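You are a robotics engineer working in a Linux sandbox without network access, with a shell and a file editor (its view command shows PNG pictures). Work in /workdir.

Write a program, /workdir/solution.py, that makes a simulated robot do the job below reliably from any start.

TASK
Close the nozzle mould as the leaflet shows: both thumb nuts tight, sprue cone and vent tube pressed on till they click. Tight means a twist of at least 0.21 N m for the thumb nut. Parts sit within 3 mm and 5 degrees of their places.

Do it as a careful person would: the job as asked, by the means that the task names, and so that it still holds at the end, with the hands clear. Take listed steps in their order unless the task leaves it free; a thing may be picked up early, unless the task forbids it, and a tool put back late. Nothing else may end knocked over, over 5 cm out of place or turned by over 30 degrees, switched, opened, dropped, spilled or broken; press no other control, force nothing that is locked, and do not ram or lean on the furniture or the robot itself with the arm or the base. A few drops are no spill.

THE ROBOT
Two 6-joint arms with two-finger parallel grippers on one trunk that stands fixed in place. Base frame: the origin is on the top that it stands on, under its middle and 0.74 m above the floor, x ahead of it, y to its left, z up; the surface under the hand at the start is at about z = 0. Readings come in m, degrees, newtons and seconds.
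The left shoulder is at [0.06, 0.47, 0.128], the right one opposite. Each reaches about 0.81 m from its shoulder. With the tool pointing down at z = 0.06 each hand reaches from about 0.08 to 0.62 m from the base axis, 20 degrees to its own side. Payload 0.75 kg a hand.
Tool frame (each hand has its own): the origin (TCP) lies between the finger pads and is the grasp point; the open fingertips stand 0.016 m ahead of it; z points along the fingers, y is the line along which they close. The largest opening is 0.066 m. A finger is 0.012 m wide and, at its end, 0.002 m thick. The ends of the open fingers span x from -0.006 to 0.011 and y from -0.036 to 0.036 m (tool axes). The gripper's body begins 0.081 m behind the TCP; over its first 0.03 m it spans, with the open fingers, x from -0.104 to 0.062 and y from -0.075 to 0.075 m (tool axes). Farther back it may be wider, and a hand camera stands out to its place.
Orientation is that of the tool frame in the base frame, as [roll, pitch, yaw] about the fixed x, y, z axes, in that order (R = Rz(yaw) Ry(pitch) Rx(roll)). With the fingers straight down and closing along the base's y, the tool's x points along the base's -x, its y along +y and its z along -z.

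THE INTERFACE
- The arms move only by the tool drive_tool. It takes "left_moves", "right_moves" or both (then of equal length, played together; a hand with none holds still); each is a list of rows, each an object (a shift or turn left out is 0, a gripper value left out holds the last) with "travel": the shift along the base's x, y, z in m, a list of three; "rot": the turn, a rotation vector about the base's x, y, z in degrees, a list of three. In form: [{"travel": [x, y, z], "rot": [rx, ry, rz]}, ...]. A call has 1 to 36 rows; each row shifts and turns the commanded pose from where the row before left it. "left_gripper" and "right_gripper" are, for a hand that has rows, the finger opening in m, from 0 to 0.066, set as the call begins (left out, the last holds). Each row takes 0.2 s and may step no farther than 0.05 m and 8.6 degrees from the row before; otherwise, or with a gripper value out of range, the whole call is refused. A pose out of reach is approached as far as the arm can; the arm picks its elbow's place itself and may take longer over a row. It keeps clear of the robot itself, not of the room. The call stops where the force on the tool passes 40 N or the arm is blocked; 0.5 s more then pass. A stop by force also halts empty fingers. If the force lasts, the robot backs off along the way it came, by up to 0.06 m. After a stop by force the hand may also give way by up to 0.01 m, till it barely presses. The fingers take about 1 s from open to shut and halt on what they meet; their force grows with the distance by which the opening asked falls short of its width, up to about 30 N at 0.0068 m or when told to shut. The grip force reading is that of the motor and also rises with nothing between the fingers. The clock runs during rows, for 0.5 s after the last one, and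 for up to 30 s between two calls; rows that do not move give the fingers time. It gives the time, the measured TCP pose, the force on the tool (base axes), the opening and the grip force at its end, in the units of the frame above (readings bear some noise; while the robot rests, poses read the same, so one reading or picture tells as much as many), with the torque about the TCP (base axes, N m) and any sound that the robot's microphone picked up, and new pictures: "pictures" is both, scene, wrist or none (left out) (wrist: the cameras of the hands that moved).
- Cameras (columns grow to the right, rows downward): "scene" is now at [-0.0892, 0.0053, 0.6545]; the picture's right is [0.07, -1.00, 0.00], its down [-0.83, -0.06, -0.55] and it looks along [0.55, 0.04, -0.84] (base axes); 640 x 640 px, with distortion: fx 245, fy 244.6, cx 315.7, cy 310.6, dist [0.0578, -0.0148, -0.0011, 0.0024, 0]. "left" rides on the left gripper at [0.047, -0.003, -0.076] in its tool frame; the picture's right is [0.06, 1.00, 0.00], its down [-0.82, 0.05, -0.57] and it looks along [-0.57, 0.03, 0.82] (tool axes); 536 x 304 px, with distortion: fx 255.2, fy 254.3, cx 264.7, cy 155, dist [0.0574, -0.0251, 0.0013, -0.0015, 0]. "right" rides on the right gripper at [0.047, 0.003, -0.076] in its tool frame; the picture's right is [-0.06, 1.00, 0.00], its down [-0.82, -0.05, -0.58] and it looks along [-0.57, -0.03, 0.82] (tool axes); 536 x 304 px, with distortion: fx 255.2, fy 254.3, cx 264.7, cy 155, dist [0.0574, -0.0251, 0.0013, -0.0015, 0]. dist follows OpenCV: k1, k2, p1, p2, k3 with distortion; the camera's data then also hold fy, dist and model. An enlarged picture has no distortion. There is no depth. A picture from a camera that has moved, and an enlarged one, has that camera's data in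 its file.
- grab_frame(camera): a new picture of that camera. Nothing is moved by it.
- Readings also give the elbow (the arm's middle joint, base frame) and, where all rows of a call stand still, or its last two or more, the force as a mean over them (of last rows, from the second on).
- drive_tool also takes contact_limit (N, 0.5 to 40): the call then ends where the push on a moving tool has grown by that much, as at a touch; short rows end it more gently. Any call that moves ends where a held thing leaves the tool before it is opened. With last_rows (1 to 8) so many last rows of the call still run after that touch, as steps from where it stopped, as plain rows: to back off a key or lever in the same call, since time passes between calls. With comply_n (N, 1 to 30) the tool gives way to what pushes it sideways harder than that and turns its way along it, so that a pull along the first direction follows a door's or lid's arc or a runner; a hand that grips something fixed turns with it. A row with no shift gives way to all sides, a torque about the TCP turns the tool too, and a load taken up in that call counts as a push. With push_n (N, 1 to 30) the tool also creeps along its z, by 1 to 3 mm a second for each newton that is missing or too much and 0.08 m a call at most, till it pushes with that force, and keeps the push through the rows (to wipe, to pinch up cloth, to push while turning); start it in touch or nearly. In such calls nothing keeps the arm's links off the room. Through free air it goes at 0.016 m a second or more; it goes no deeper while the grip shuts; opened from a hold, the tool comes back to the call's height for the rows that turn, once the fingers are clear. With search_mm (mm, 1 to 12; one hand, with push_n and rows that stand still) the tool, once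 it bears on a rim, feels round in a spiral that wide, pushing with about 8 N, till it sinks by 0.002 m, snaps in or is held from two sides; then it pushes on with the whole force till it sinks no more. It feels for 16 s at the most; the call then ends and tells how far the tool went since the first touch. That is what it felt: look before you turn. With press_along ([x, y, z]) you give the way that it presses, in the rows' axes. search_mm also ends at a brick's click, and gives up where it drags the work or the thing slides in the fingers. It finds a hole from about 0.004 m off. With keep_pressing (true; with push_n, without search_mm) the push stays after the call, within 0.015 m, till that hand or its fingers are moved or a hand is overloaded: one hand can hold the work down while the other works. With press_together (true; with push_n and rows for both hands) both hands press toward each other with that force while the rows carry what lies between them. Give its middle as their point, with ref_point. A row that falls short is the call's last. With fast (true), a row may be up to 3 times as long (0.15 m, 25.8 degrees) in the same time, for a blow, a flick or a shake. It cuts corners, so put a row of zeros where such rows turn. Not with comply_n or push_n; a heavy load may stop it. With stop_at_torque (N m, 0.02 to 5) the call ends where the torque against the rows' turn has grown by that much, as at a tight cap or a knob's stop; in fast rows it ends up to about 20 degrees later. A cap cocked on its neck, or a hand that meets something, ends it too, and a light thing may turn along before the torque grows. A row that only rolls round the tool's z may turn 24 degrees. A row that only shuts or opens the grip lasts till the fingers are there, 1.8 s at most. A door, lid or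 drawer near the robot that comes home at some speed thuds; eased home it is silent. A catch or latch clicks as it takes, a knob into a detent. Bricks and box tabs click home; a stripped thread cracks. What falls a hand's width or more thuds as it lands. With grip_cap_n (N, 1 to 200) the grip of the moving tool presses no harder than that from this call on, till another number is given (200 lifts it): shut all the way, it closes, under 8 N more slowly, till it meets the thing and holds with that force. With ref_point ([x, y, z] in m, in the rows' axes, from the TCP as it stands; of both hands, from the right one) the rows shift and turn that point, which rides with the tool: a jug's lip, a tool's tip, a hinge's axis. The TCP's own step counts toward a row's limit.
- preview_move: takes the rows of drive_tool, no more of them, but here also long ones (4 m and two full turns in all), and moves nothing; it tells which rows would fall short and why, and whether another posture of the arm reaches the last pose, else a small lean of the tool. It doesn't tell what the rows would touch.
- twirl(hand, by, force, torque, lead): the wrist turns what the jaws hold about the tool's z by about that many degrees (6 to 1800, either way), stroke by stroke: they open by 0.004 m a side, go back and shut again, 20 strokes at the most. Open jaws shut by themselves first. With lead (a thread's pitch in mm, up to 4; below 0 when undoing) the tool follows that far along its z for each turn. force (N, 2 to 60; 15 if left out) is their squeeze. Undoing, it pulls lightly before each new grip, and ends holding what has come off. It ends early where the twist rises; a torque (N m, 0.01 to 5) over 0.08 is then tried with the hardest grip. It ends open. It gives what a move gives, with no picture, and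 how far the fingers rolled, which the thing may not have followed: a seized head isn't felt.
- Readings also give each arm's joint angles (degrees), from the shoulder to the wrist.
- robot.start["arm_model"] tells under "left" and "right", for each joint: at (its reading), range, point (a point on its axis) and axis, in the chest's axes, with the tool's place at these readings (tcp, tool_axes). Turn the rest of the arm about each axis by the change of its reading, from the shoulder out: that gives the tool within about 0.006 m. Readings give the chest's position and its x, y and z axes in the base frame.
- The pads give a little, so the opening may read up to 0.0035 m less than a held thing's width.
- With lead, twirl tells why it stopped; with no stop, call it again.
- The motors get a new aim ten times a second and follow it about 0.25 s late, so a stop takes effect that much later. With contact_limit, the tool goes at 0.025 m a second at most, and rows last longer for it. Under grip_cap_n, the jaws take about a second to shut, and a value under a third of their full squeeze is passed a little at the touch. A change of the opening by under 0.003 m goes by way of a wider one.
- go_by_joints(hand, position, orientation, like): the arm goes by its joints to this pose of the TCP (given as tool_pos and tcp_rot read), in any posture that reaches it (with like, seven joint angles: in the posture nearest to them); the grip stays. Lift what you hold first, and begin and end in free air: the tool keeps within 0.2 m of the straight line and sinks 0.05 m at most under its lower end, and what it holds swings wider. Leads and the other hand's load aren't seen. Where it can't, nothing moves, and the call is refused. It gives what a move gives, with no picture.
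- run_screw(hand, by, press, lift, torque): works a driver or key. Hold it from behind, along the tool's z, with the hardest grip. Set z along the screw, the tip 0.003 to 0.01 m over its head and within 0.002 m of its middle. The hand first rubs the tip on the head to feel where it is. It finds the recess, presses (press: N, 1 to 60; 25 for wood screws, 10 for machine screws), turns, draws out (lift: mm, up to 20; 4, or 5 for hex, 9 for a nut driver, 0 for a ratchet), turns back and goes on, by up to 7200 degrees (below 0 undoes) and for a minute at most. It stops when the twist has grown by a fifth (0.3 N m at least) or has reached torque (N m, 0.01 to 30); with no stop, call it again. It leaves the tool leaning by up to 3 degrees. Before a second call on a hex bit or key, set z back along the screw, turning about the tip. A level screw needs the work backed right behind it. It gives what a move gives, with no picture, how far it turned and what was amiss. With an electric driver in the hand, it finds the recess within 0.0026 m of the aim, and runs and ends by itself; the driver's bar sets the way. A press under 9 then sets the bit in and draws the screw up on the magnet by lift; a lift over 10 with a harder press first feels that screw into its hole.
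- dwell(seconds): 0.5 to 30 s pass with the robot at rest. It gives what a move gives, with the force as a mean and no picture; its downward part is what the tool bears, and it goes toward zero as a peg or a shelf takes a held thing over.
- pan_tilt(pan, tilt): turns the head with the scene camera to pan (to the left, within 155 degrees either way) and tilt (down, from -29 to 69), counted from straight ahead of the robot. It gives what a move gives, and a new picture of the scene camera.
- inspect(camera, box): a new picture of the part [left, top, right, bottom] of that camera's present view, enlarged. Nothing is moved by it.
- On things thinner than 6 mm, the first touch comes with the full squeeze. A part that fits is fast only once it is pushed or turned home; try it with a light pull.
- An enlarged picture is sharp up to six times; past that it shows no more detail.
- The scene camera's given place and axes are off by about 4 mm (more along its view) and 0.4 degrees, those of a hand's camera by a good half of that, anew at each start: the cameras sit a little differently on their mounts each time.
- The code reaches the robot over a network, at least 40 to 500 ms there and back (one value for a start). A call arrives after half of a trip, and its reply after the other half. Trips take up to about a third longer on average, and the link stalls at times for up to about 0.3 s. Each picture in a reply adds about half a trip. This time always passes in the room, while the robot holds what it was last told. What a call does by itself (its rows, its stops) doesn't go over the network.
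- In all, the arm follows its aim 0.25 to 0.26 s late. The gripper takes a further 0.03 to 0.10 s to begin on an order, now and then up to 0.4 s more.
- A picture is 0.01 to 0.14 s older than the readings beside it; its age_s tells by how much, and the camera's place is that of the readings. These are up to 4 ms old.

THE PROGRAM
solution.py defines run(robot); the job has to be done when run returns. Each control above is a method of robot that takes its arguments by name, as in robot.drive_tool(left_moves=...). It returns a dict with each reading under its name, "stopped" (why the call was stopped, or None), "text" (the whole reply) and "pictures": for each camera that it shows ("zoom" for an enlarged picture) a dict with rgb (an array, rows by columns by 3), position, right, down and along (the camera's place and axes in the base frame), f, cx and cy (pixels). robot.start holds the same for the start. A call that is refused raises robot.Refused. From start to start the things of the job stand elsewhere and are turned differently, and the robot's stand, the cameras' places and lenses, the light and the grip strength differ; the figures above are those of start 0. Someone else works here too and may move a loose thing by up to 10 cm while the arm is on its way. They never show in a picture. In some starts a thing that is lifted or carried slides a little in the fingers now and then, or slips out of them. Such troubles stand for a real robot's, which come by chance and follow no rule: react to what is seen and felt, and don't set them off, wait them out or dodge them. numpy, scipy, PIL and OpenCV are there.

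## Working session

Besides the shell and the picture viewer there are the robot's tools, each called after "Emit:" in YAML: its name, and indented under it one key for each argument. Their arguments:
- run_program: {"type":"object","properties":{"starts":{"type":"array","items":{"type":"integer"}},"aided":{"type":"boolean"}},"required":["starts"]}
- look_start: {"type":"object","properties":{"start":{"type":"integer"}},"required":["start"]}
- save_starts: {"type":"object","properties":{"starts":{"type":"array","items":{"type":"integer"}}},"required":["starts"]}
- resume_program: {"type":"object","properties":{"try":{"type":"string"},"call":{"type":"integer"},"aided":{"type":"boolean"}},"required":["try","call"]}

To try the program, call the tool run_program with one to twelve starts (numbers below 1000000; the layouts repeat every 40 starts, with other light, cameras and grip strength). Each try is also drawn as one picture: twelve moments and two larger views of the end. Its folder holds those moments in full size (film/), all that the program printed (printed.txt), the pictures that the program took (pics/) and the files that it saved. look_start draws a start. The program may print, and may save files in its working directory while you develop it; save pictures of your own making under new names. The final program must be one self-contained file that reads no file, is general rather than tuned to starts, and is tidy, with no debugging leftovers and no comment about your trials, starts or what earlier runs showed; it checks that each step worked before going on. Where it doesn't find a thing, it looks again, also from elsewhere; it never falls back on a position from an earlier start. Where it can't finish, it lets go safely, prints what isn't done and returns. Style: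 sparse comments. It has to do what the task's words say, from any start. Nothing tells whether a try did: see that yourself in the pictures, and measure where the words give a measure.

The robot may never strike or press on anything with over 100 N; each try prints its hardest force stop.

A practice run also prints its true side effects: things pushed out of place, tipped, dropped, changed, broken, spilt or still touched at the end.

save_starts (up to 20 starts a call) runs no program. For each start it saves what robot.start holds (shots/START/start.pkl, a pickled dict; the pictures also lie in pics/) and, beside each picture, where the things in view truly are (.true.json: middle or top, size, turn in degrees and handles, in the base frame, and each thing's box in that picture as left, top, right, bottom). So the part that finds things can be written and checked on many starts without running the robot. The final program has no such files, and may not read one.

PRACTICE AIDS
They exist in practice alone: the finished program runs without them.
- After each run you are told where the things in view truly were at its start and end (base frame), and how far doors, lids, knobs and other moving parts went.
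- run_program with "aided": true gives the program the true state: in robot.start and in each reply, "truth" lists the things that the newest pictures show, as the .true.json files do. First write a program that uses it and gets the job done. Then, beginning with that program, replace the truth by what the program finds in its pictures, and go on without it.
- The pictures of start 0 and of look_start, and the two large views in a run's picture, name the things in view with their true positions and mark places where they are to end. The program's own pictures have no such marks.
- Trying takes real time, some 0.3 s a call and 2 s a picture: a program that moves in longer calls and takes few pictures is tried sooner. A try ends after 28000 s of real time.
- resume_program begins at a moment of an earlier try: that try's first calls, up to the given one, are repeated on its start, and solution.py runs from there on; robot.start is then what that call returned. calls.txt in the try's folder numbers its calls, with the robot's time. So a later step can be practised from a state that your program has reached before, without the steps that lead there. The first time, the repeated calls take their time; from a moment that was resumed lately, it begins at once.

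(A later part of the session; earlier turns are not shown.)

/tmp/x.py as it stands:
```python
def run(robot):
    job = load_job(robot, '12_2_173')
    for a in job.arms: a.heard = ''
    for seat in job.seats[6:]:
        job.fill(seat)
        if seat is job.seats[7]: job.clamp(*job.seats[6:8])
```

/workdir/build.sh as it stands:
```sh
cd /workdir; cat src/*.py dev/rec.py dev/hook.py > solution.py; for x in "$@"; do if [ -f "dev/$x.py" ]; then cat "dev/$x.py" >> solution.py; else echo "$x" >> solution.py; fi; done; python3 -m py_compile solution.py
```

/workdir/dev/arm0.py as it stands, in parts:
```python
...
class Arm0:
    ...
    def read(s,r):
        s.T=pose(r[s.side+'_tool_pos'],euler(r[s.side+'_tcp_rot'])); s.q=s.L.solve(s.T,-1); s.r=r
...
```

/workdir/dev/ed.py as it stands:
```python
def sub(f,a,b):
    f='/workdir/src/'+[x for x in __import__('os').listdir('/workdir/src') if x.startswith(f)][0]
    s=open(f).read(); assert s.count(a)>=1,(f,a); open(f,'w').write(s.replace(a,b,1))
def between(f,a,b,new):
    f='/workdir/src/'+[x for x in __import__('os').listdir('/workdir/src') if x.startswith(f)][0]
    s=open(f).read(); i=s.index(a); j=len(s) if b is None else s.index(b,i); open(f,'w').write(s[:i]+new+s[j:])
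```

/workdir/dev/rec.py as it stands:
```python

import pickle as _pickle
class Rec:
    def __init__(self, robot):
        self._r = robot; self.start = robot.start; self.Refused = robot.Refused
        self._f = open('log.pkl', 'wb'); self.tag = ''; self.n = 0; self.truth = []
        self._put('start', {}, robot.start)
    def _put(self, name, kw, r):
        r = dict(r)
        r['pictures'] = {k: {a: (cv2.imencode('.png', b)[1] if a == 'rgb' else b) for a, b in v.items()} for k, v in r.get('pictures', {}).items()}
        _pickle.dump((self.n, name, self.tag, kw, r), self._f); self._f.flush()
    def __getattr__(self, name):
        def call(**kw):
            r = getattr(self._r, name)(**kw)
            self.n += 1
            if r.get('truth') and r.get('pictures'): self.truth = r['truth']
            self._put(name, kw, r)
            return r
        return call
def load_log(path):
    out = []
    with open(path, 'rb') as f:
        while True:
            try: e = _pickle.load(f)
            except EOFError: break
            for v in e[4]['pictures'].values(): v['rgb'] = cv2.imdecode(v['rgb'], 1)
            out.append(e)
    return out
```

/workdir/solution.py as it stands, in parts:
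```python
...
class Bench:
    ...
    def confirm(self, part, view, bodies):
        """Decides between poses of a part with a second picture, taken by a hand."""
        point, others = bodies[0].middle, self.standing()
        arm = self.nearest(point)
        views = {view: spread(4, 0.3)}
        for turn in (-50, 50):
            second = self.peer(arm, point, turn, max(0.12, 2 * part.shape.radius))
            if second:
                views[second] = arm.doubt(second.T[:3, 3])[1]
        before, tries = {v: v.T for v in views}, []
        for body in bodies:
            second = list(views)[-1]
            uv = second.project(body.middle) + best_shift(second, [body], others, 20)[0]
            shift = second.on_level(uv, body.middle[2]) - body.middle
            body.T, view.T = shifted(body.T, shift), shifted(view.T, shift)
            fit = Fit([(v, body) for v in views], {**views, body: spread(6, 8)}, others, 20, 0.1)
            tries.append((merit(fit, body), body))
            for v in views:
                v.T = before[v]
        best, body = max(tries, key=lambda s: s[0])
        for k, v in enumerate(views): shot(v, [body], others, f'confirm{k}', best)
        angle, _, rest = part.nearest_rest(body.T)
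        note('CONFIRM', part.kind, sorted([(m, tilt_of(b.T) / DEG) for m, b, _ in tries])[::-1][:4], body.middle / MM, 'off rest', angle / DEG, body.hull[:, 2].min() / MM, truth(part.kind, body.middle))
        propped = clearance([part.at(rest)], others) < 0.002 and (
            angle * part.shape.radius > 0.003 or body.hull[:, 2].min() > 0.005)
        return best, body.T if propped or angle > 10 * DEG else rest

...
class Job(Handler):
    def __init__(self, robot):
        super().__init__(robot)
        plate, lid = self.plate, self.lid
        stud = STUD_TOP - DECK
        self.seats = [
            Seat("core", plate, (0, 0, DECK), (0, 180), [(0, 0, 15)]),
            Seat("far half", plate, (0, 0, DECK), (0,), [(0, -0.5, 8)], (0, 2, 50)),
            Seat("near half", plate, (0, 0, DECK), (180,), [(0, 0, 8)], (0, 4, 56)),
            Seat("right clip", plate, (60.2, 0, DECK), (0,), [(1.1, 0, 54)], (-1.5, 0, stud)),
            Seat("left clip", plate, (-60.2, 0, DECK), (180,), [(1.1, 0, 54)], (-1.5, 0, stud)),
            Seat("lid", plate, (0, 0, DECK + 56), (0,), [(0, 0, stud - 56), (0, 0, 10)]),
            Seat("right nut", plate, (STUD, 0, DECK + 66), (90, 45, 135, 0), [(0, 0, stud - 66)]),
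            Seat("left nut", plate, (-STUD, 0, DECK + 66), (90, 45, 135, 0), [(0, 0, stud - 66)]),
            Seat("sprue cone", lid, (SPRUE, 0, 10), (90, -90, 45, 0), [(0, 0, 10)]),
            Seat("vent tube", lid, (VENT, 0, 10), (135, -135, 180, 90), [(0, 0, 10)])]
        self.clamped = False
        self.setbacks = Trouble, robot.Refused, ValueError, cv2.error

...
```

Emit:
run_program:
  starts: [80,81,82,83,84,85,86,87,88,89,90,91]
  aided: true

```text
start 80: the program ran to its end; ended at 595 s after 218 calls; force stops 0; side effects: none; picture: runs/026_start80/film.png
truly, at the start (base frame, m): oval core middle [0.192, -0.002, 0.025], turned -107.0 degrees; mould half middle [0.077, 0.191, 0.028], turned 13.0 degrees; flange clip middle [0.404, -0.179, 0.022], turned 16.0 degrees; mould half middle [0.465, 0.093, 0.028], turned -176.0 degrees; flange clip middle [0.439, -0.011, 0.022], turned -169.0 degrees; mould lid middle [0.332, 0.339, 0.01], turned 96.0 degrees; thumb nut middle [0.224, 0.171, 0.008], turned -70.0 degrees; thumb nut middle [0.374, -0.289, 0.008], turned 147.0 degrees; sprue cone middle [0.277, -0.304, 0.019], turned -99.0 degrees; vent tube middle [0.156, -0.208, 0.02], turned -135.0 degrees; mould base plate middle [0.33, 0.05, 0.048], turned -90.0 degrees; leaflet middle [0.647, 0.087, 0.133], turned -91.0 degrees
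truly, at the end (base frame, m): oval core middle [0.33, 0.05, 0.039], turned -90.0 degrees; mould half middle [0.303, 0.05, 0.042], turned 90.0 degrees; flange clip middle [0.465, -0.254, 0.022], turned 12.0 degrees; mould half middle [0.357, 0.05, 0.042], turned -90.0 degrees; flange clip middle [0.439, -0.011, 0.022], turned -169.0 degrees; mould lid middle [0.332, 0.339, 0.01], turned 96.0 degrees; thumb nut middle [0.224, 0.171, 0.008], turned -70.0 degrees; thumb nut middle [0.374, -0.289, 0.008], turned 147.0 degrees; sprue cone middle [0.277, -0.304, 0.019], turned -99.0 degrees; vent tube middle [0.156, -0.208, 0.02], turned -135.0 degrees; casting resin can middle [0.69, 0.6, 0.061], turned -70.0 degrees
will drop tube lid
right clip: the clip is not where it was
right clip: not enough values to unpack (expected 3, got 2)
right clip: not enough values to unpack (expected 3, got 2)
right clip: not enough values to unpack (expected 3, got 2)
right clip: not enough values to unpack (expected 3, got 2)
right clip: not enough values to unpack (expected 3, got 2)
right clip: not enough values to unpack (expected 3, got 2)
right clip: not enough values to unpack (expected 3, got 2)
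Stopped: right clip failed. Not done: right clip, left clip, lid, right nut, left nut, sprue cone, vent tube,

start 81: the program ran to its end; ended at 558 s after 214 calls; force stops 0; side effects: none; picture: runs/026_start81/film.png
truly, at the start (base frame, m): oval core middle [0.484, -0.3, 0.025], turned 126.0 degrees; mould half middle [0.33, 0.323, 0.028], turned 47.0 degrees; flange clip middle [0.449, 0.138, 0.022], turned -74.0 degrees; mould half middle [0.174, 0.038, 0.028], turned -145.0 degrees; flange clip middle [0.387, -0.314, 0.022], turned 84.0 degrees; mould lid middle [0.468, 0.304, 0.01], turned 103.0 degrees; thumb nut middle [0.072, -0.094, 0.008], turned 104.0 degrees; thumb nut middle [0.325, -0.142, 0.008], turned -18.0 degrees; sprue cone middle [0.43, -0.075, 0.019], turned 40.0 degrees; vent tube middle [0.494, -0.155, 0.02], turned 128.0 degrees; mould base plate middle [0.33, 0.05, 0.048], turned -90.0 degrees; leaflet middle [0.649, 0.03, 0.133], turned -94.0 degrees
truly, at the end (base frame, m): oval core middle [0.33, 0.05, 0.039], turned 90.0 degrees; mould half middle [0.322, 0.33, 0.028], turned 48.0 degrees; flange clip middle [0.449, 0.138, 0.022], turned -74.0 degrees; mould half middle [0.357, 0.05, 0.042], turned -90.0 degrees; flange clip middle [0.387, -0.314, 0.022], turned 84.0 degrees; mould lid middle [0.468, 0.304, 0.01], turned 103.0 degrees; thumb nut middle [0.072, -0.094, 0.008], turned 104.0 degrees; thumb nut middle [0.325, -0.142, 0.008], turned -18.0 degrees; sprue cone middle [0.43, -0.075, 0.019], turned 40.0 degrees; vent tube middle [0.494, -0.155, 0.02], turned 128.0 degrees; casting resin can middle [0.69, 0.6, 0.061], turned -70.0 degrees
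will drop cone lid
near half: the left arm was stopped on its way: stopped in row 9 (left hand): the held thing left the tool; th
near half: not enough values to unpack (expected 3, got 2)
near half: not enough values to unpack (expected 3, got 2)
near half: not enough values to unpack (expected 3, got 2)
near half: not enough values to unpack (expected 3, got 2)
near half: not enough values to unpack (expected 3, got 2)
near half: not enough values to unpack (expected 3, got 2)
near half: not enough values to unpack (expected 3, got 2)
Stopped: near half failed. Not done: near half, right clip, left clip, lid, right nut, left nut, sprue cone, v

start 82: the program ran to its end; ended at 555 s after 196 calls; force stops 0; side effects: none; picture: runs/026_start82/film.png
truly, at the start (base frame, m): oval core middle [0.213, -0.064, 0.025], turned -170.0 degrees; mould half middle [0.085, 0.287, 0.028], turned 30.0 degrees; flange clip middle [0.207, 0.326, 0.022], turned 151.0 degrees; mould half middle [0.263, 0.43, 0.028], turned 79.0 degrees; flange clip middle [0.343, -0.152, 0.022], turned 26.0 degrees; mould lid middle [0.394, 0.315, 0.01], turned -91.0 degrees; thumb nut middle [0.218, -0.005, 0.008], turned -46.0 degrees; thumb nut middle [0.114, 0.052, 0.008], turned -22.0 degrees; sprue cone middle [0.087, -0.083, 0.019], turned 158.0 degrees; vent tube middle [0.412, -0.066, 0.02], turned 152.0 degrees; leaflet middle [0.558, 0.096, 0.133], turned -90.0 degrees; mould base plate middle [0.23, 0.15, 0.048], turned -90.0 degrees
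truly, at the end (base frame, m): oval core middle [0.23, 0.15, 0.039], turned 90.0 degrees; mould half middle [0.018, 0.198, 0.028], turned -17.0 degrees; flange clip middle [0.207, 0.326, 0.022], turned 151.0 degrees; mould half middle [0.263, 0.43, 0.028], turned 79.0 degrees; flange clip middle [0.343, -0.152, 0.022], turned 26.0 degrees; mould lid middle [0.394, 0.315, 0.01], turned -91.0 degrees; thumb nut middle [0.218, -0.005, 0.008], turned -46.0 degrees; thumb nut middle [0.114, 0.052, 0.008], turned -22.0 degrees; sprue cone middle [0.087, -0.083, 0.019], turned 158.0 degrees; vent tube middle [0.412, -0.066, 0.02], turned 152.0 degrees; casting resin can middle [0.59, 0.7, 0.061], turned -70.0 degrees; spoke cross middle [0.29, -0.895, 0.006], turned -45.0 degrees
will drop half lid
far half: dropped on purpose
far half: not enough values to unpack (expected 3, got 2)
far half: not enough values to unpack (expected 3, got 2)
far half: not enough values to unpack (expected 3, got 2)
far half: not enough values to unpack (expected 3, got 2)
far half: not enough values to unpack (expected 3, got 2)
far half: not enough values to unpack (expected 3, got 2)
far half: not enough values to unpack (expected 3, got 2)
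Stopped: far half failed. Not done: far half, near half, right clip, left clip, lid, right nut, left nut, spru

start 83: the program ran to its end; ended at 781 s after 262 calls; force stops 0; side effects: none; picture: runs/026_start83/film.png
truly, at the start (base frame, m): oval core middle [0.469, -0.256, 0.025], turned 147.0 degrees; mould half middle [0.475, 0.082, 0.028], turned -123.0 degrees; flange clip middle [0.222, 0.238, 0.022], turned 129.0 degrees; mould half middle [0.299, 0.271, 0.028], turned 76.0 degrees; flange clip middle [0.168, 0.148, 0.022], turned -20.0 degrees; mould lid middle [0.489, 0.288, 0.01], turned -101.0 degrees; thumb nut middle [0.453, -0.127, 0.008], turned -78.0 degrees; thumb nut middle [0.441, -0.03, 0.008], turned 163.0 degrees; sprue cone middle [0.17, -0.152, 0.019], turned 176.0 degrees; vent tube middle [0.431, -0.173, 0.02], turned 140.0 degrees; mould base plate middle [0.33, 0.05, 0.048], turned -90.0 degrees; leaflet middle [0.655, 0.114, 0.133], turned -89.0 degrees
truly, at the end (base frame, m): oval core middle [0.33, 0.049, 0.039], turned 90.0 degrees; mould half middle [0.357, 0.05, 0.042], turned -90.0 degrees; flange clip middle [0.222, 0.238, 0.022], turned 129.0 degrees; mould half middle [0.303, 0.05, 0.042], turned 90.0 degrees; flange clip middle [0.178, 0.012, 0.022], turned -20.0 degrees; mould lid middle [0.489, 0.288, 0.01], turned -101.0 degrees; thumb nut middle [0.453, -0.127, 0.008], turned -78.0 degrees; thumb nut middle [0.441, -0.03, 0.008], turned 163.0 degrees; sprue cone middle [0.17, -0.152, 0.019], turned 176.0 degrees; vent tube middle [0.431, -0.173, 0.02], turned 140.0 degrees; casting resin can middle [0.69, 0.6, 0.061], turned -70.0 degrees
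will drop cone lid
right clip: the clip is not where it was
right clip: not enough values to unpack (expected 3, got 2)
right clip: not enough values to unpack (expected 3, got 2)
right clip: not enough values to unpack (expected 3, got 2)
right clip: not enough values to unpack (expected 3, got 2)
right clip: not enough values to unpack (expected 3, got 2)
right clip: not enough values to unpack (expected 3, got 2)
right clip: not enough values to unpack (expected 3, got 2)
Stopped: right clip failed. Not done: right clip, left clip, lid, right nut, left nut, sprue cone, vent tube,

start 84: the program ran to its end; ended at 470 s after 169 calls; force stops 0; side effects: none; picture: runs/026_start84/film.png
truly, at the start (base frame, m): oval core middle [0.196, 0.18, 0.025], turned -16.0 degrees; mould half middle [0.256, 0.399, 0.028], turned 25.0 degrees; flange clip middle [0.333, -0.038, 0.022], turned 118.0 degrees; mould half middle [0.13, 0.067, 0.028], turned 145.0 degrees; flange clip middle [0.18, -0.023, 0.022], turned 97.0 degrees; mould lid middle [0.413, 0.408, 0.01], turned 117.0 degrees; thumb nut middle [0.317, -0.149, 0.008], turned 40.0 degrees; thumb nut middle [0.376, -0.159, 0.008], turned 66.0 degrees; sprue cone middle [0.496, 0.192, 0.019], turned -7.0 degrees; vent tube middle [0.252, -0.197, 0.02], turned -180.0 degrees; mould base plate middle [0.33, 0.15, 0.048], turned -90.0 degrees; leaflet middle [0.66, 0.189, 0.133], turned -92.0 degrees
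truly, at the end (base frame, m): oval core middle [0.33, 0.15, 0.039], turned -90.0 degrees; mould half middle [0.256, 0.399, 0.028], turned 25.0 degrees; flange clip middle [0.333, -0.038, 0.022], turned 118.0 degrees; mould half middle [0.18, 0.082, 0.028], turned 151.0 degrees; flange clip middle [0.18, -0.023, 0.022], turned 97.0 degrees; mould lid middle [0.413, 0.408, 0.01], turned 117.0 degrees; thumb nut middle [0.317, -0.149, 0.008], turned 40.0 degrees; thumb nut middle [0.376, -0.159, 0.008], turned 66.0 degrees; sprue cone middle [0.496, 0.192, 0.019], turned -7.0 degrees; vent tube middle [0.252, -0.197, 0.02], turned -180.0 degrees; spoke cross middle [0.39, -0.895, 0.006], turned -45.0 degrees
will drop half lid
far half: the half is not where it was
far half: not enough values to unpack (expected 3, got 2)
far half: not enough values to unpack (expected 3, got 2)
far half: not enough values to unpack (expected 3, got 2)
far half: not enough values to unpack (expected 3, got 2)
far half: not enough values to unpack (expected 3, got 2)
far half: not enough values to unpack (expected 3, got 2)
far half: not enough values to unpack (expected 3, got 2)
Stopped: far half failed. Not done: far half, near half, right clip, left clip, lid, right nut, left nut, spru

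start 85: the program ran to its end; ended at 693 s after 247 calls; force stops 0; side effects: none; picture: runs/026_start85/film.png
truly, at the start (base frame, m): oval core middle [0.436, 0.267, 0.025], turned -86.0 degrees; mould half middle [0.214, 0.43, 0.028], turned 102.0 degrees; flange clip middle [0.496, 0.142, 0.022], turned 79.0 degrees; mould half middle [0.132, 0.168, 0.028], turned 42.0 degrees; flange clip middle [0.189, -0.169, 0.022], turned 18.0 degrees; mould lid middle [0.462, 0.471, 0.01], turned -115.0 degrees; thumb nut middle [0.179, -0.227, 0.008], turned -151.0 degrees; thumb nut middle [0.227, -0.006, 0.008], turned -122.0 degrees; sprue cone middle [0.289, -0.159, 0.019], turned -38.0 degrees; vent tube middle [0.436, -0.042, 0.02], turned 41.0 degrees; mould base plate middle [0.33, 0.15, 0.048], turned -90.0 degrees; leaflet middle [0.667, 0.241, 0.133], turned -90.0 degrees
truly, at the end (base frame, m): oval core middle [0.33, 0.149, 0.039], turned -90.0 degrees; mould half middle [0.303, 0.15, 0.042], turned 90.0 degrees; flange clip middle [0.496, 0.142, 0.022], turned 79.0 degrees; mould half middle [0.357, 0.15, 0.042], turned -90.0 degrees; flange clip middle [0.17, 0.069, 0.016], turned 37.0 degrees; mould lid middle [0.462, 0.471, 0.01], turned -115.0 degrees; thumb nut middle [0.179, -0.227, 0.008], turned -151.0 degrees; thumb nut middle [0.227, -0.006, 0.008], turned -122.0 degrees; sprue cone middle [0.289, -0.159, 0.019], turned -38.0 degrees; vent tube middle [0.436, -0.042, 0.02], turned 41.0 degrees; spoke cross middle [0.39, -0.895, 0.006], turned -45.0 degrees; casting resin can middle [0.69, 0.7, 0.061], turned -70.0 degrees
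will drop clip lid
right clip: dropped on purpose
right clip: not enough values to unpack (expected 3, got 2)
right clip: not enough values to unpack (expected 3, got 2)
right clip: not enough values to unpack (expected 3, got 2)
right clip: not enough values to unpack (expected 3, got 2)
right clip: not enough values to unpack (expected 3, got 2)
right clip: not enough values to unpack (expected 3, got 2)
right clip: not enough values to unpack (expected 3, got 2)
Stopped: right clip failed. Not done: right clip, left clip, lid, right nut, left nut, sprue cone, vent tube,

start 86: the program ran to its end; ended at 809 s after 305 calls; force stops 0; side effects: none; picture: runs/026_start86/film.png
truly, at the start (base frame, m): oval core middle [0.308, -0.121, 0.025], turned 10.0 degrees; mould half middle [0.131, 0.241, 0.028], turned 17.0 degrees; flange clip middle [0.436, 0.143, 0.022], turned -14.0 degrees; mould half middle [0.419, 0.033, 0.028], turned 142.0 degrees; flange clip middle [0.259, -0.19, 0.022], turned 42.0 degrees; mould lid middle [0.339, 0.355, 0.01], turned -135.0 degrees; thumb nut middle [0.4, -0.075, 0.008], turned 95.0 degrees; thumb nut middle [0.288, -0.039, 0.008], turned -91.0 degrees; sprue cone middle [0.159, -0.034, 0.019], turned -131.0 degrees; vent tube middle [0.365, -0.308, 0.02], turned -50.0 degrees; mould base plate middle [0.28, 0.1, 0.048], turned -90.0 degrees; leaflet middle [0.602, 0.128, 0.133], turned -91.0 degrees
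truly, at the end (base frame, m): oval core middle [0.281, 0.099, 0.039], turned -90.0 degrees; mould half middle [0.253, 0.1, 0.042], turned 90.0 degrees; flange clip middle [0.282, 0.161, 0.036], turned 90.0 degrees; mould half middle [0.307, 0.1, 0.042], turned -90.0 degrees; flange clip middle [0.281, 0.038, 0.036], turned -90.0 degrees; mould lid middle [0.374, 0.141, 0.01], turned -88.0 degrees; thumb nut middle [0.4, -0.075, 0.008], turned 95.0 degrees; thumb nut middle [0.288, -0.039, 0.008], turned -91.0 degrees; sprue cone middle [0.159, -0.034, 0.019], turned -131.0 degrees; vent tube middle [0.365, -0.308, 0.02], turned -50.0 degrees; casting resin can middle [0.64, 0.65, 0.061], turned -70.0 degrees; spoke cross middle [0.34, -0.945, 0.006], turned -45.0 degrees
will drop tube lid
lid: dropped on purpose
lid: not enough values to unpack (expected 3, got 2)
lid: not enough values to unpack (expected 3, got 2)
lid: not enough values to unpack (expected 3, got 2)
lid: not enough values to unpack (expected 3, got 2)
lid: not enough values to unpack (expected 3, got 2)
lid: not enough values to unpack (expected 3, got 2)
lid: not enough values to unpack (expected 3, got 2)
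Stopped: lid failed. Not done: lid, right nut, left nut, sprue cone, vent tube, tightening.

start 87: the program ran to its end; ended at 598 s after 225 calls; force stops 0; side effects: none; picture: runs/026_start87/film.png
truly, at the start (base frame, m): oval core middle [0.182, -0.09, 0.025], turned -166.0 degrees; mould half middle [0.183, 0.261, 0.028], turned -173.0 degrees; flange clip middle [0.234, 0.012, 0.022], turned 177.0 degrees; mould half middle [0.334, 0.417, 0.028], turned 47.0 degrees; flange clip middle [0.185, 0.095, 0.022], turned -107.0 degrees; mould lid middle [0.48, 0.337, 0.01], turned -90.0 degrees; thumb nut middle [0.518, 0.156, 0.008], turned -48.0 degrees; thumb nut middle [0.278, -0.081, 0.008], turned -172.0 degrees; sprue cone middle [0.227, -0.17, 0.019], turned -41.0 degrees; vent tube middle [0.504, -0.055, 0.02], turned 23.0 degrees; mould base plate middle [0.33, 0.1, 0.048], turned -90.0 degrees; leaflet middle [0.657, 0.023, 0.133], turned -91.0 degrees
truly, at the end (base frame, m): oval core middle [0.33, 0.1, 0.039], turned -90.0 degrees; mould half middle [0.357, 0.1, 0.042], turned -90.0 degrees; flange clip middle [0.329, 0.039, 0.036], turned -90.0 degrees; mould half middle [0.303, 0.1, 0.042], turned 90.0 degrees; flange clip middle [0.209, 0.015, 0.022], turned -108.0 degrees; mould lid middle [0.48, 0.337, 0.01], turned -90.0 degrees; thumb nut middle [0.518, 0.156, 0.008], turned -48.0 degrees; thumb nut middle [0.278, -0.081, 0.008], turned -172.0 degrees; sprue cone middle [0.227, -0.17, 0.019], turned -41.0 degrees; vent tube middle [0.504, -0.055, 0.02], turned 23.0 degrees; spoke cross middle [0.39, -0.945, 0.006], turned -45.0 degrees; casting resin can middle [0.69, 0.65, 0.061], turned -70.0 degrees
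will drop tube lid
left clip: the clip is not where it was
left clip: not enough values to unpack (expected 3, got 2)
left clip: not enough values to unpack (expected 3, got 2)
left clip: not enough values to unpack (expected 3, got 2)
left clip: not enough values to unpack (expected 3, got 2)
left clip: not enough values to unpack (expected 3, got 2)
left clip: not enough values to unpack (expected 3, got 2)
left clip: not enough values to unpack (expected 3, got 2)
Stopped: left clip failed. Not done: left clip, lid, right nut, left nut, sprue cone, vent tube, tightening.

start 88: the program ran to its end; ended at 870 s after 274 calls; force stops 0; side effects: none; picture: runs/026_start88/film.png
truly, at the start (base frame, m): oval core middle [0.457, -0.051, 0.025], turned 59.0 degrees; mould half middle [0.205, 0.285, 0.028], turned -81.0 degrees; flange clip middle [0.496, -0.26, 0.022], turned -73.0 degrees; mould half middle [0.342, 0.305, 0.028], turned -111.0 degrees; flange clip middle [0.083, -0.115, 0.022], turned -64.0 degrees; mould lid middle [0.435, 0.331, 0.01], turned -91.0 degrees; thumb nut middle [0.495, 0.031, 0.008], turned 24.0 degrees; thumb nut middle [0.387, -0.187, 0.008], turned -46.0 degrees; sprue cone middle [0.307, -0.149, 0.019], turned 144.0 degrees; vent tube middle [0.25, -0.096, 0.02], turned 107.0 degrees; mould base plate middle [0.33, 0.05, 0.048], turned -90.0 degrees; leaflet middle [0.652, -0.022, 0.133], turned -93.0 degrees
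truly, at the end (base frame, m): oval core middle [0.33, 0.05, 0.039], turned 90.0 degrees; mould half middle [0.358, 0.05, 0.042], turned -90.0 degrees; flange clip middle [0.332, -0.009, 0.036], turned -90.0 degrees; mould half middle [0.304, 0.05, 0.042], turned 90.0 degrees; flange clip middle [0.013, -0.107, 0.022], turned -63.0 degrees; mould lid middle [0.435, 0.331, 0.01], turned -91.0 degrees; thumb nut middle [0.495, 0.031, 0.008], turned 24.0 degrees; thumb nut middle [0.387, -0.187, 0.008], turned -46.0 degrees; sprue cone middle [0.307, -0.149, 0.019], turned 144.0 degrees; vent tube middle [0.25, -0.096, 0.02], turned 107.0 degrees; casting resin can middle [0.69, 0.6, 0.061], turned -70.0 degrees
will drop tube lid
left clip: the clip is not where it was
left clip: not enough values to unpack (expected 3, got 2)
left clip: not enough values to unpack (expected 3, got 2)
left clip: not enough values to unpack (expected 3, got 2)
left clip: not enough values to unpack (expected 3, got 2)
left clip: not enough values to unpack (expected 3, got 2)
left clip: not enough values to unpack (expected 3, got 2)
left clip: not enough values to unpack (expected 3, got 2)
Stopped: left clip failed. Not done: left clip, lid, right nut, left nut, sprue cone, vent tube, tightening.

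start 89: the program ran to its end; ended at 554 s after 179 calls; force stops 0; side effects: none; picture: runs/026_start89/film.png
truly, at the start (base frame, m): oval core middle [0.438, 0.14, 0.025], turned 93.0 degrees; mould half middle [0.283, 0.433, 0.028], turned -88.0 degrees; flange clip middle [0.426, -0.303, 0.022], turned 25.0 degrees; mould half middle [0.151, 0.156, 0.028], turned -110.0 degrees; flange clip middle [0.4, -0.115, 0.022], turned 60.0 degrees; mould lid middle [0.444, 0.402, 0.01], turned -66.0 degrees; thumb nut middle [0.482, -0.007, 0.008], turned -133.0 degrees; thumb nut middle [0.269, -0.159, 0.008], turned 32.0 degrees; sprue cone middle [0.31, -0.09, 0.019], turned 130.0 degrees; vent tube middle [0.481, 0.177, 0.02], turned -62.0 degrees; mould base plate middle [0.33, 0.15, 0.048], turned -90.0 degrees; leaflet middle [0.651, 0.138, 0.133], turned -90.0 degrees
truly, at the end (base frame, m): oval core middle [0.33, 0.15, 0.039], turned 90.0 degrees; mould half middle [0.283, 0.433, 0.028], turned -88.0 degrees; flange clip middle [0.426, -0.303, 0.022], turned 25.0 degrees; mould half middle [0.214, 0.127, 0.028], turned -68.0 degrees; flange clip middle [0.4, -0.115, 0.022], turned 60.0 degrees; mould lid middle [0.444, 0.402, 0.01], turned -66.0 degrees; thumb nut middle [0.482, -0.007, 0.008], turned -133.0 degrees; thumb nut middle [0.269, -0.159, 0.008], turned 32.0 degrees; sprue cone middle [0.31, -0.09, 0.019], turned 130.0 degrees; vent tube middle [0.481, 0.177, 0.02], turned -62.0 degrees; spoke cross middle [0.39, -0.895, 0.006], turned -45.0 degrees; casting resin can middle [0.69, 0.7, 0.061], turned -70.0 degrees
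will drop half lid
far half: dropped on purpose
far half: not enough values to unpack (expected 3, got 2)
far half: not enough values to unpack (expected 3, got 2)
far half: not enough values to unpack (expected 3, got 2)
far half: not enough values to unpack (expected 3, got 2)
far half: not enough values to unpack (expected 3, got 2)
far half: not enough values to unpack (expected 3, got 2)
far half: not enough values to unpack (expected 3, got 2)
Stopped: far half failed. Not done: far half, near half, right clip, left clip, lid, right nut, left nut, spru

start 90: the program ran to its end; ended at 1017 s after 291 calls; force stops 0; side effects: none; picture: runs/026_start90/film.png
truly, at the start (base frame, m): oval core middle [0.452, 0.074, 0.025], turned 147.0 degrees; mould half middle [0.195, 0.077, 0.028], turned -128.0 degrees; flange clip middle [0.182, 0.205, 0.022], turned -101.0 degrees; mould half middle [0.232, 0.348, 0.028], turned -91.0 degrees; flange clip middle [0.338, -0.153, 0.022], turned 36.0 degrees; mould lid middle [0.447, 0.411, 0.01], turned 116.0 degrees; thumb nut middle [0.284, -0.123, 0.008], turned 148.0 degrees; thumb nut middle [0.342, -0.217, 0.008], turned 77.0 degrees; sprue cone middle [0.25, -0.054, 0.019], turned -63.0 degrees; vent tube middle [0.441, 0.009, 0.02], turned -122.0 degrees; mould base plate middle [0.33, 0.15, 0.048], turned -90.0 degrees; leaflet middle [0.645, 0.146, 0.133], turned -90.0 degrees
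truly, at the end (base frame, m): oval core middle [0.33, 0.15, 0.039], turned 90.0 degrees; mould half middle [0.357, 0.149, 0.042], turned -90.0 degrees; flange clip middle [0.33, 0.21, 0.036], turned 90.0 degrees; mould half middle [0.303, 0.15, 0.042], turned 90.0 degrees; flange clip middle [0.33, 0.089, 0.036], turned -90.0 degrees; mould lid middle [0.412, 0.234, 0.05], turned -143.0 degrees; thumb nut middle [0.284, -0.123, 0.008], turned 148.0 degrees; thumb nut middle [0.342, -0.217, 0.008], turned 77.0 degrees; sprue cone middle [0.25, -0.054, 0.019], turned -63.0 degrees; vent tube middle [0.441, 0.009, 0.02], turned -122.0 degrees; spoke cross middle [0.39, -0.895, 0.006], turned -45.0 degrees; casting resin can middle [0.69, 0.7, 0.061], turned -70.0 degrees
will drop cone lid
lid: dropped on purpose
lid: not enough values to unpack (expected 3, got 2)
lid: not enough values to unpack (expected 3, got 2)
lid: not enough values to unpack (expected 3, got 2)
lid: not enough values to unpack (expected 3, got 2)
lid: not enough values to unpack (expected 3, got 2)
lid: not enough values to unpack (expected 3, got 2)
lid: not enough values to unpack (expected 3, got 2)
Stopped: lid failed. Not done: lid, right nut, left nut, sprue cone, vent tube, tightening.

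start 91: the program ran to its end; ended at 582 s after 203 calls; force stops 0; side effects: none; picture: runs/026_start91/film.png
truly, at the start (base frame, m): oval core middle [0.178, -0.222, 0.025], turned 22.0 degrees; mould half middle [0.313, 0.389, 0.028], turned -88.0 degrees; flange clip middle [0.2, -0.001, 0.022], turned 168.0 degrees; mould half middle [0.163, 0.259, 0.028], turned -53.0 degrees; flange clip middle [0.45, 0.07, 0.022], turned -180.0 degrees; mould lid middle [0.396, 0.376, 0.01], turned -95.0 degrees; thumb nut middle [0.269, -0.172, 0.008], turned 106.0 degrees; thumb nut middle [0.467, -0.155, 0.008], turned -164.0 degrees; sprue cone middle [0.378, -0.085, 0.019], turned 16.0 degrees; vent tube middle [0.322, -0.234, 0.02], turned 16.0 degrees; mould base plate middle [0.33, 0.15, 0.048], turned -90.0 degrees; leaflet middle [0.648, 0.239, 0.133], turned -91.0 degrees
truly, at the end (base frame, m): oval core middle [0.331, 0.149, 0.039], turned -90.0 degrees; mould half middle [0.313, 0.389, 0.028], turned -88.0 degrees; flange clip middle [0.2, -0.001, 0.022], turned 168.0 degrees; mould half middle [0.185, 0.166, 0.027], turned -64.0 degrees; flange clip middle [0.45, 0.07, 0.022], turned -180.0 degrees; mould lid middle [0.396, 0.376, 0.01], turned -95.0 degrees; thumb nut middle [0.269, -0.172, 0.008], turned 106.0 degrees; thumb nut middle [0.467, -0.155, 0.008], turned -164.0 degrees; sprue cone middle [0.378, -0.085, 0.019], turned 16.0 degrees; vent tube middle [0.322, -0.234, 0.02], turned 16.0 degrees; spoke cross middle [0.39, -0.895, 0.006], turned -45.0 degrees
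will drop half lid
far half: dropped on purpose
far half: not enough values to unpack (expected 3, got 2)
far half: not enough values to unpack (expected 3, got 2)
far half: not enough values to unpack (expected 3, got 2)
far half: not enough values to unpack (expected 3, got 2)
far half: not enough values to unpack (expected 3, got 2)
far half: not enough values to unpack (expected 3, got 2)
far half: not enough values to unpack (expected 3, got 2)
Stopped: far half failed. Not done: far half, near half, right clip, left clip, lid, right nut, left nut, spru
```

```bash
cd /workdir && python3 - <<'EOF'
exec(open('dev/ed.py').read())
sub('h', 'for m, b, _ in tries', 'for m, b in tries')
sub('j', 'robot.Refused, ValueError, cv2.error', 'robot.Refused, np.linalg.LinAlgError, cv2.error')
EOF
for d in runs/026_*; do grep -B1 FOLLOWTEST $d/notes.txt | grep -v '^--' | paste - - | awk '{printf "%s %s | ", $3,$4; for(i=13;i<=NF;i++) printf "%s ", $i; print ""}'; done
```

```text
10 0.80 | core [46.4 9.4 0.00] -11.5 left over [-0.03 0.03 0.00 0.00 0.00 -0.07] 
10 0.75 | core [-4.4 -34.8 0.00] -7.3 left over [0.31 -0.13 0.00 0.00 0.00 -0.14] 
10 0.70 | core [23.6 17.7 0.00] 1.1 left over [0.07 0.06 0.00 0.00 0.00 0.14] 
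10 0.88 | core [59.9 56.4 0.00] 5.8 left over [0.36 0.08 0.00 0.00 0.00 0.06] 
10 0.90 | core [-4.3 31.7 0.00] 5.8 left over [0.00 0.01 0.00 0.00 0.00 0.01] 
10 0.89 | core [34.4 -74.6 0.00] -1.4 left over [-0.24 0.99 0.00 0.00 0.00 0.01] 
10 0.95 | core [-51.1 85.9 0.00] -1.5 left over [-0.13 0.26 0.00 0.00 0.00 -0.12] 
10 0.84 | lid [-2.9 -56.5 0.00] 4.8 left over [0.33 -0.28 0.00 0.00 0.00 -0.11] 
10 0.89 | core [-8.3 -55.0 0.00] 6.2 left over [0.38 -0.10 0.00 0.00 0.00 0.16] 
10 0.84 | core [80.4 0.63 0.00] -9.1 left over [0.21 -0.06 0.00 0.00 0.00 0.12] 
10 0.88 | core [80.9 -21.4 0.00] 9.2 left over [-1.0 0.30 0.00 0.00 0.00 0.32] 
10 0.90 | core [21.1 -78.8 0.00] -3.2 left over [0.03 0.80 0.00 0.00 0.00 0.04] 
10 0.83 | lid [-72.1 35.4 0.00] 9.1 left over [0.91 -0.27 0.00 0.00 0.00 0.03] 
10 0.82 | core [17.3 -29.2 0.00] 12.0 left over [0.23 -0.03 0.00 0.00 0.00 0.30] 
```

```bash
cd /workdir && cat > dev/quiet.py <<'EOF'

_print = print
def print(*a):
    if a[0].startswith(('Stopped', 'The hands')): _print(*a)
EOF
sh build.sh drop quiet "DROPS=1" "DROP_KINDS='core half clip nut cone tube'" "DROP_ALSO='lid'" "DROP_SEED=5"
```

```text
(no output)
```

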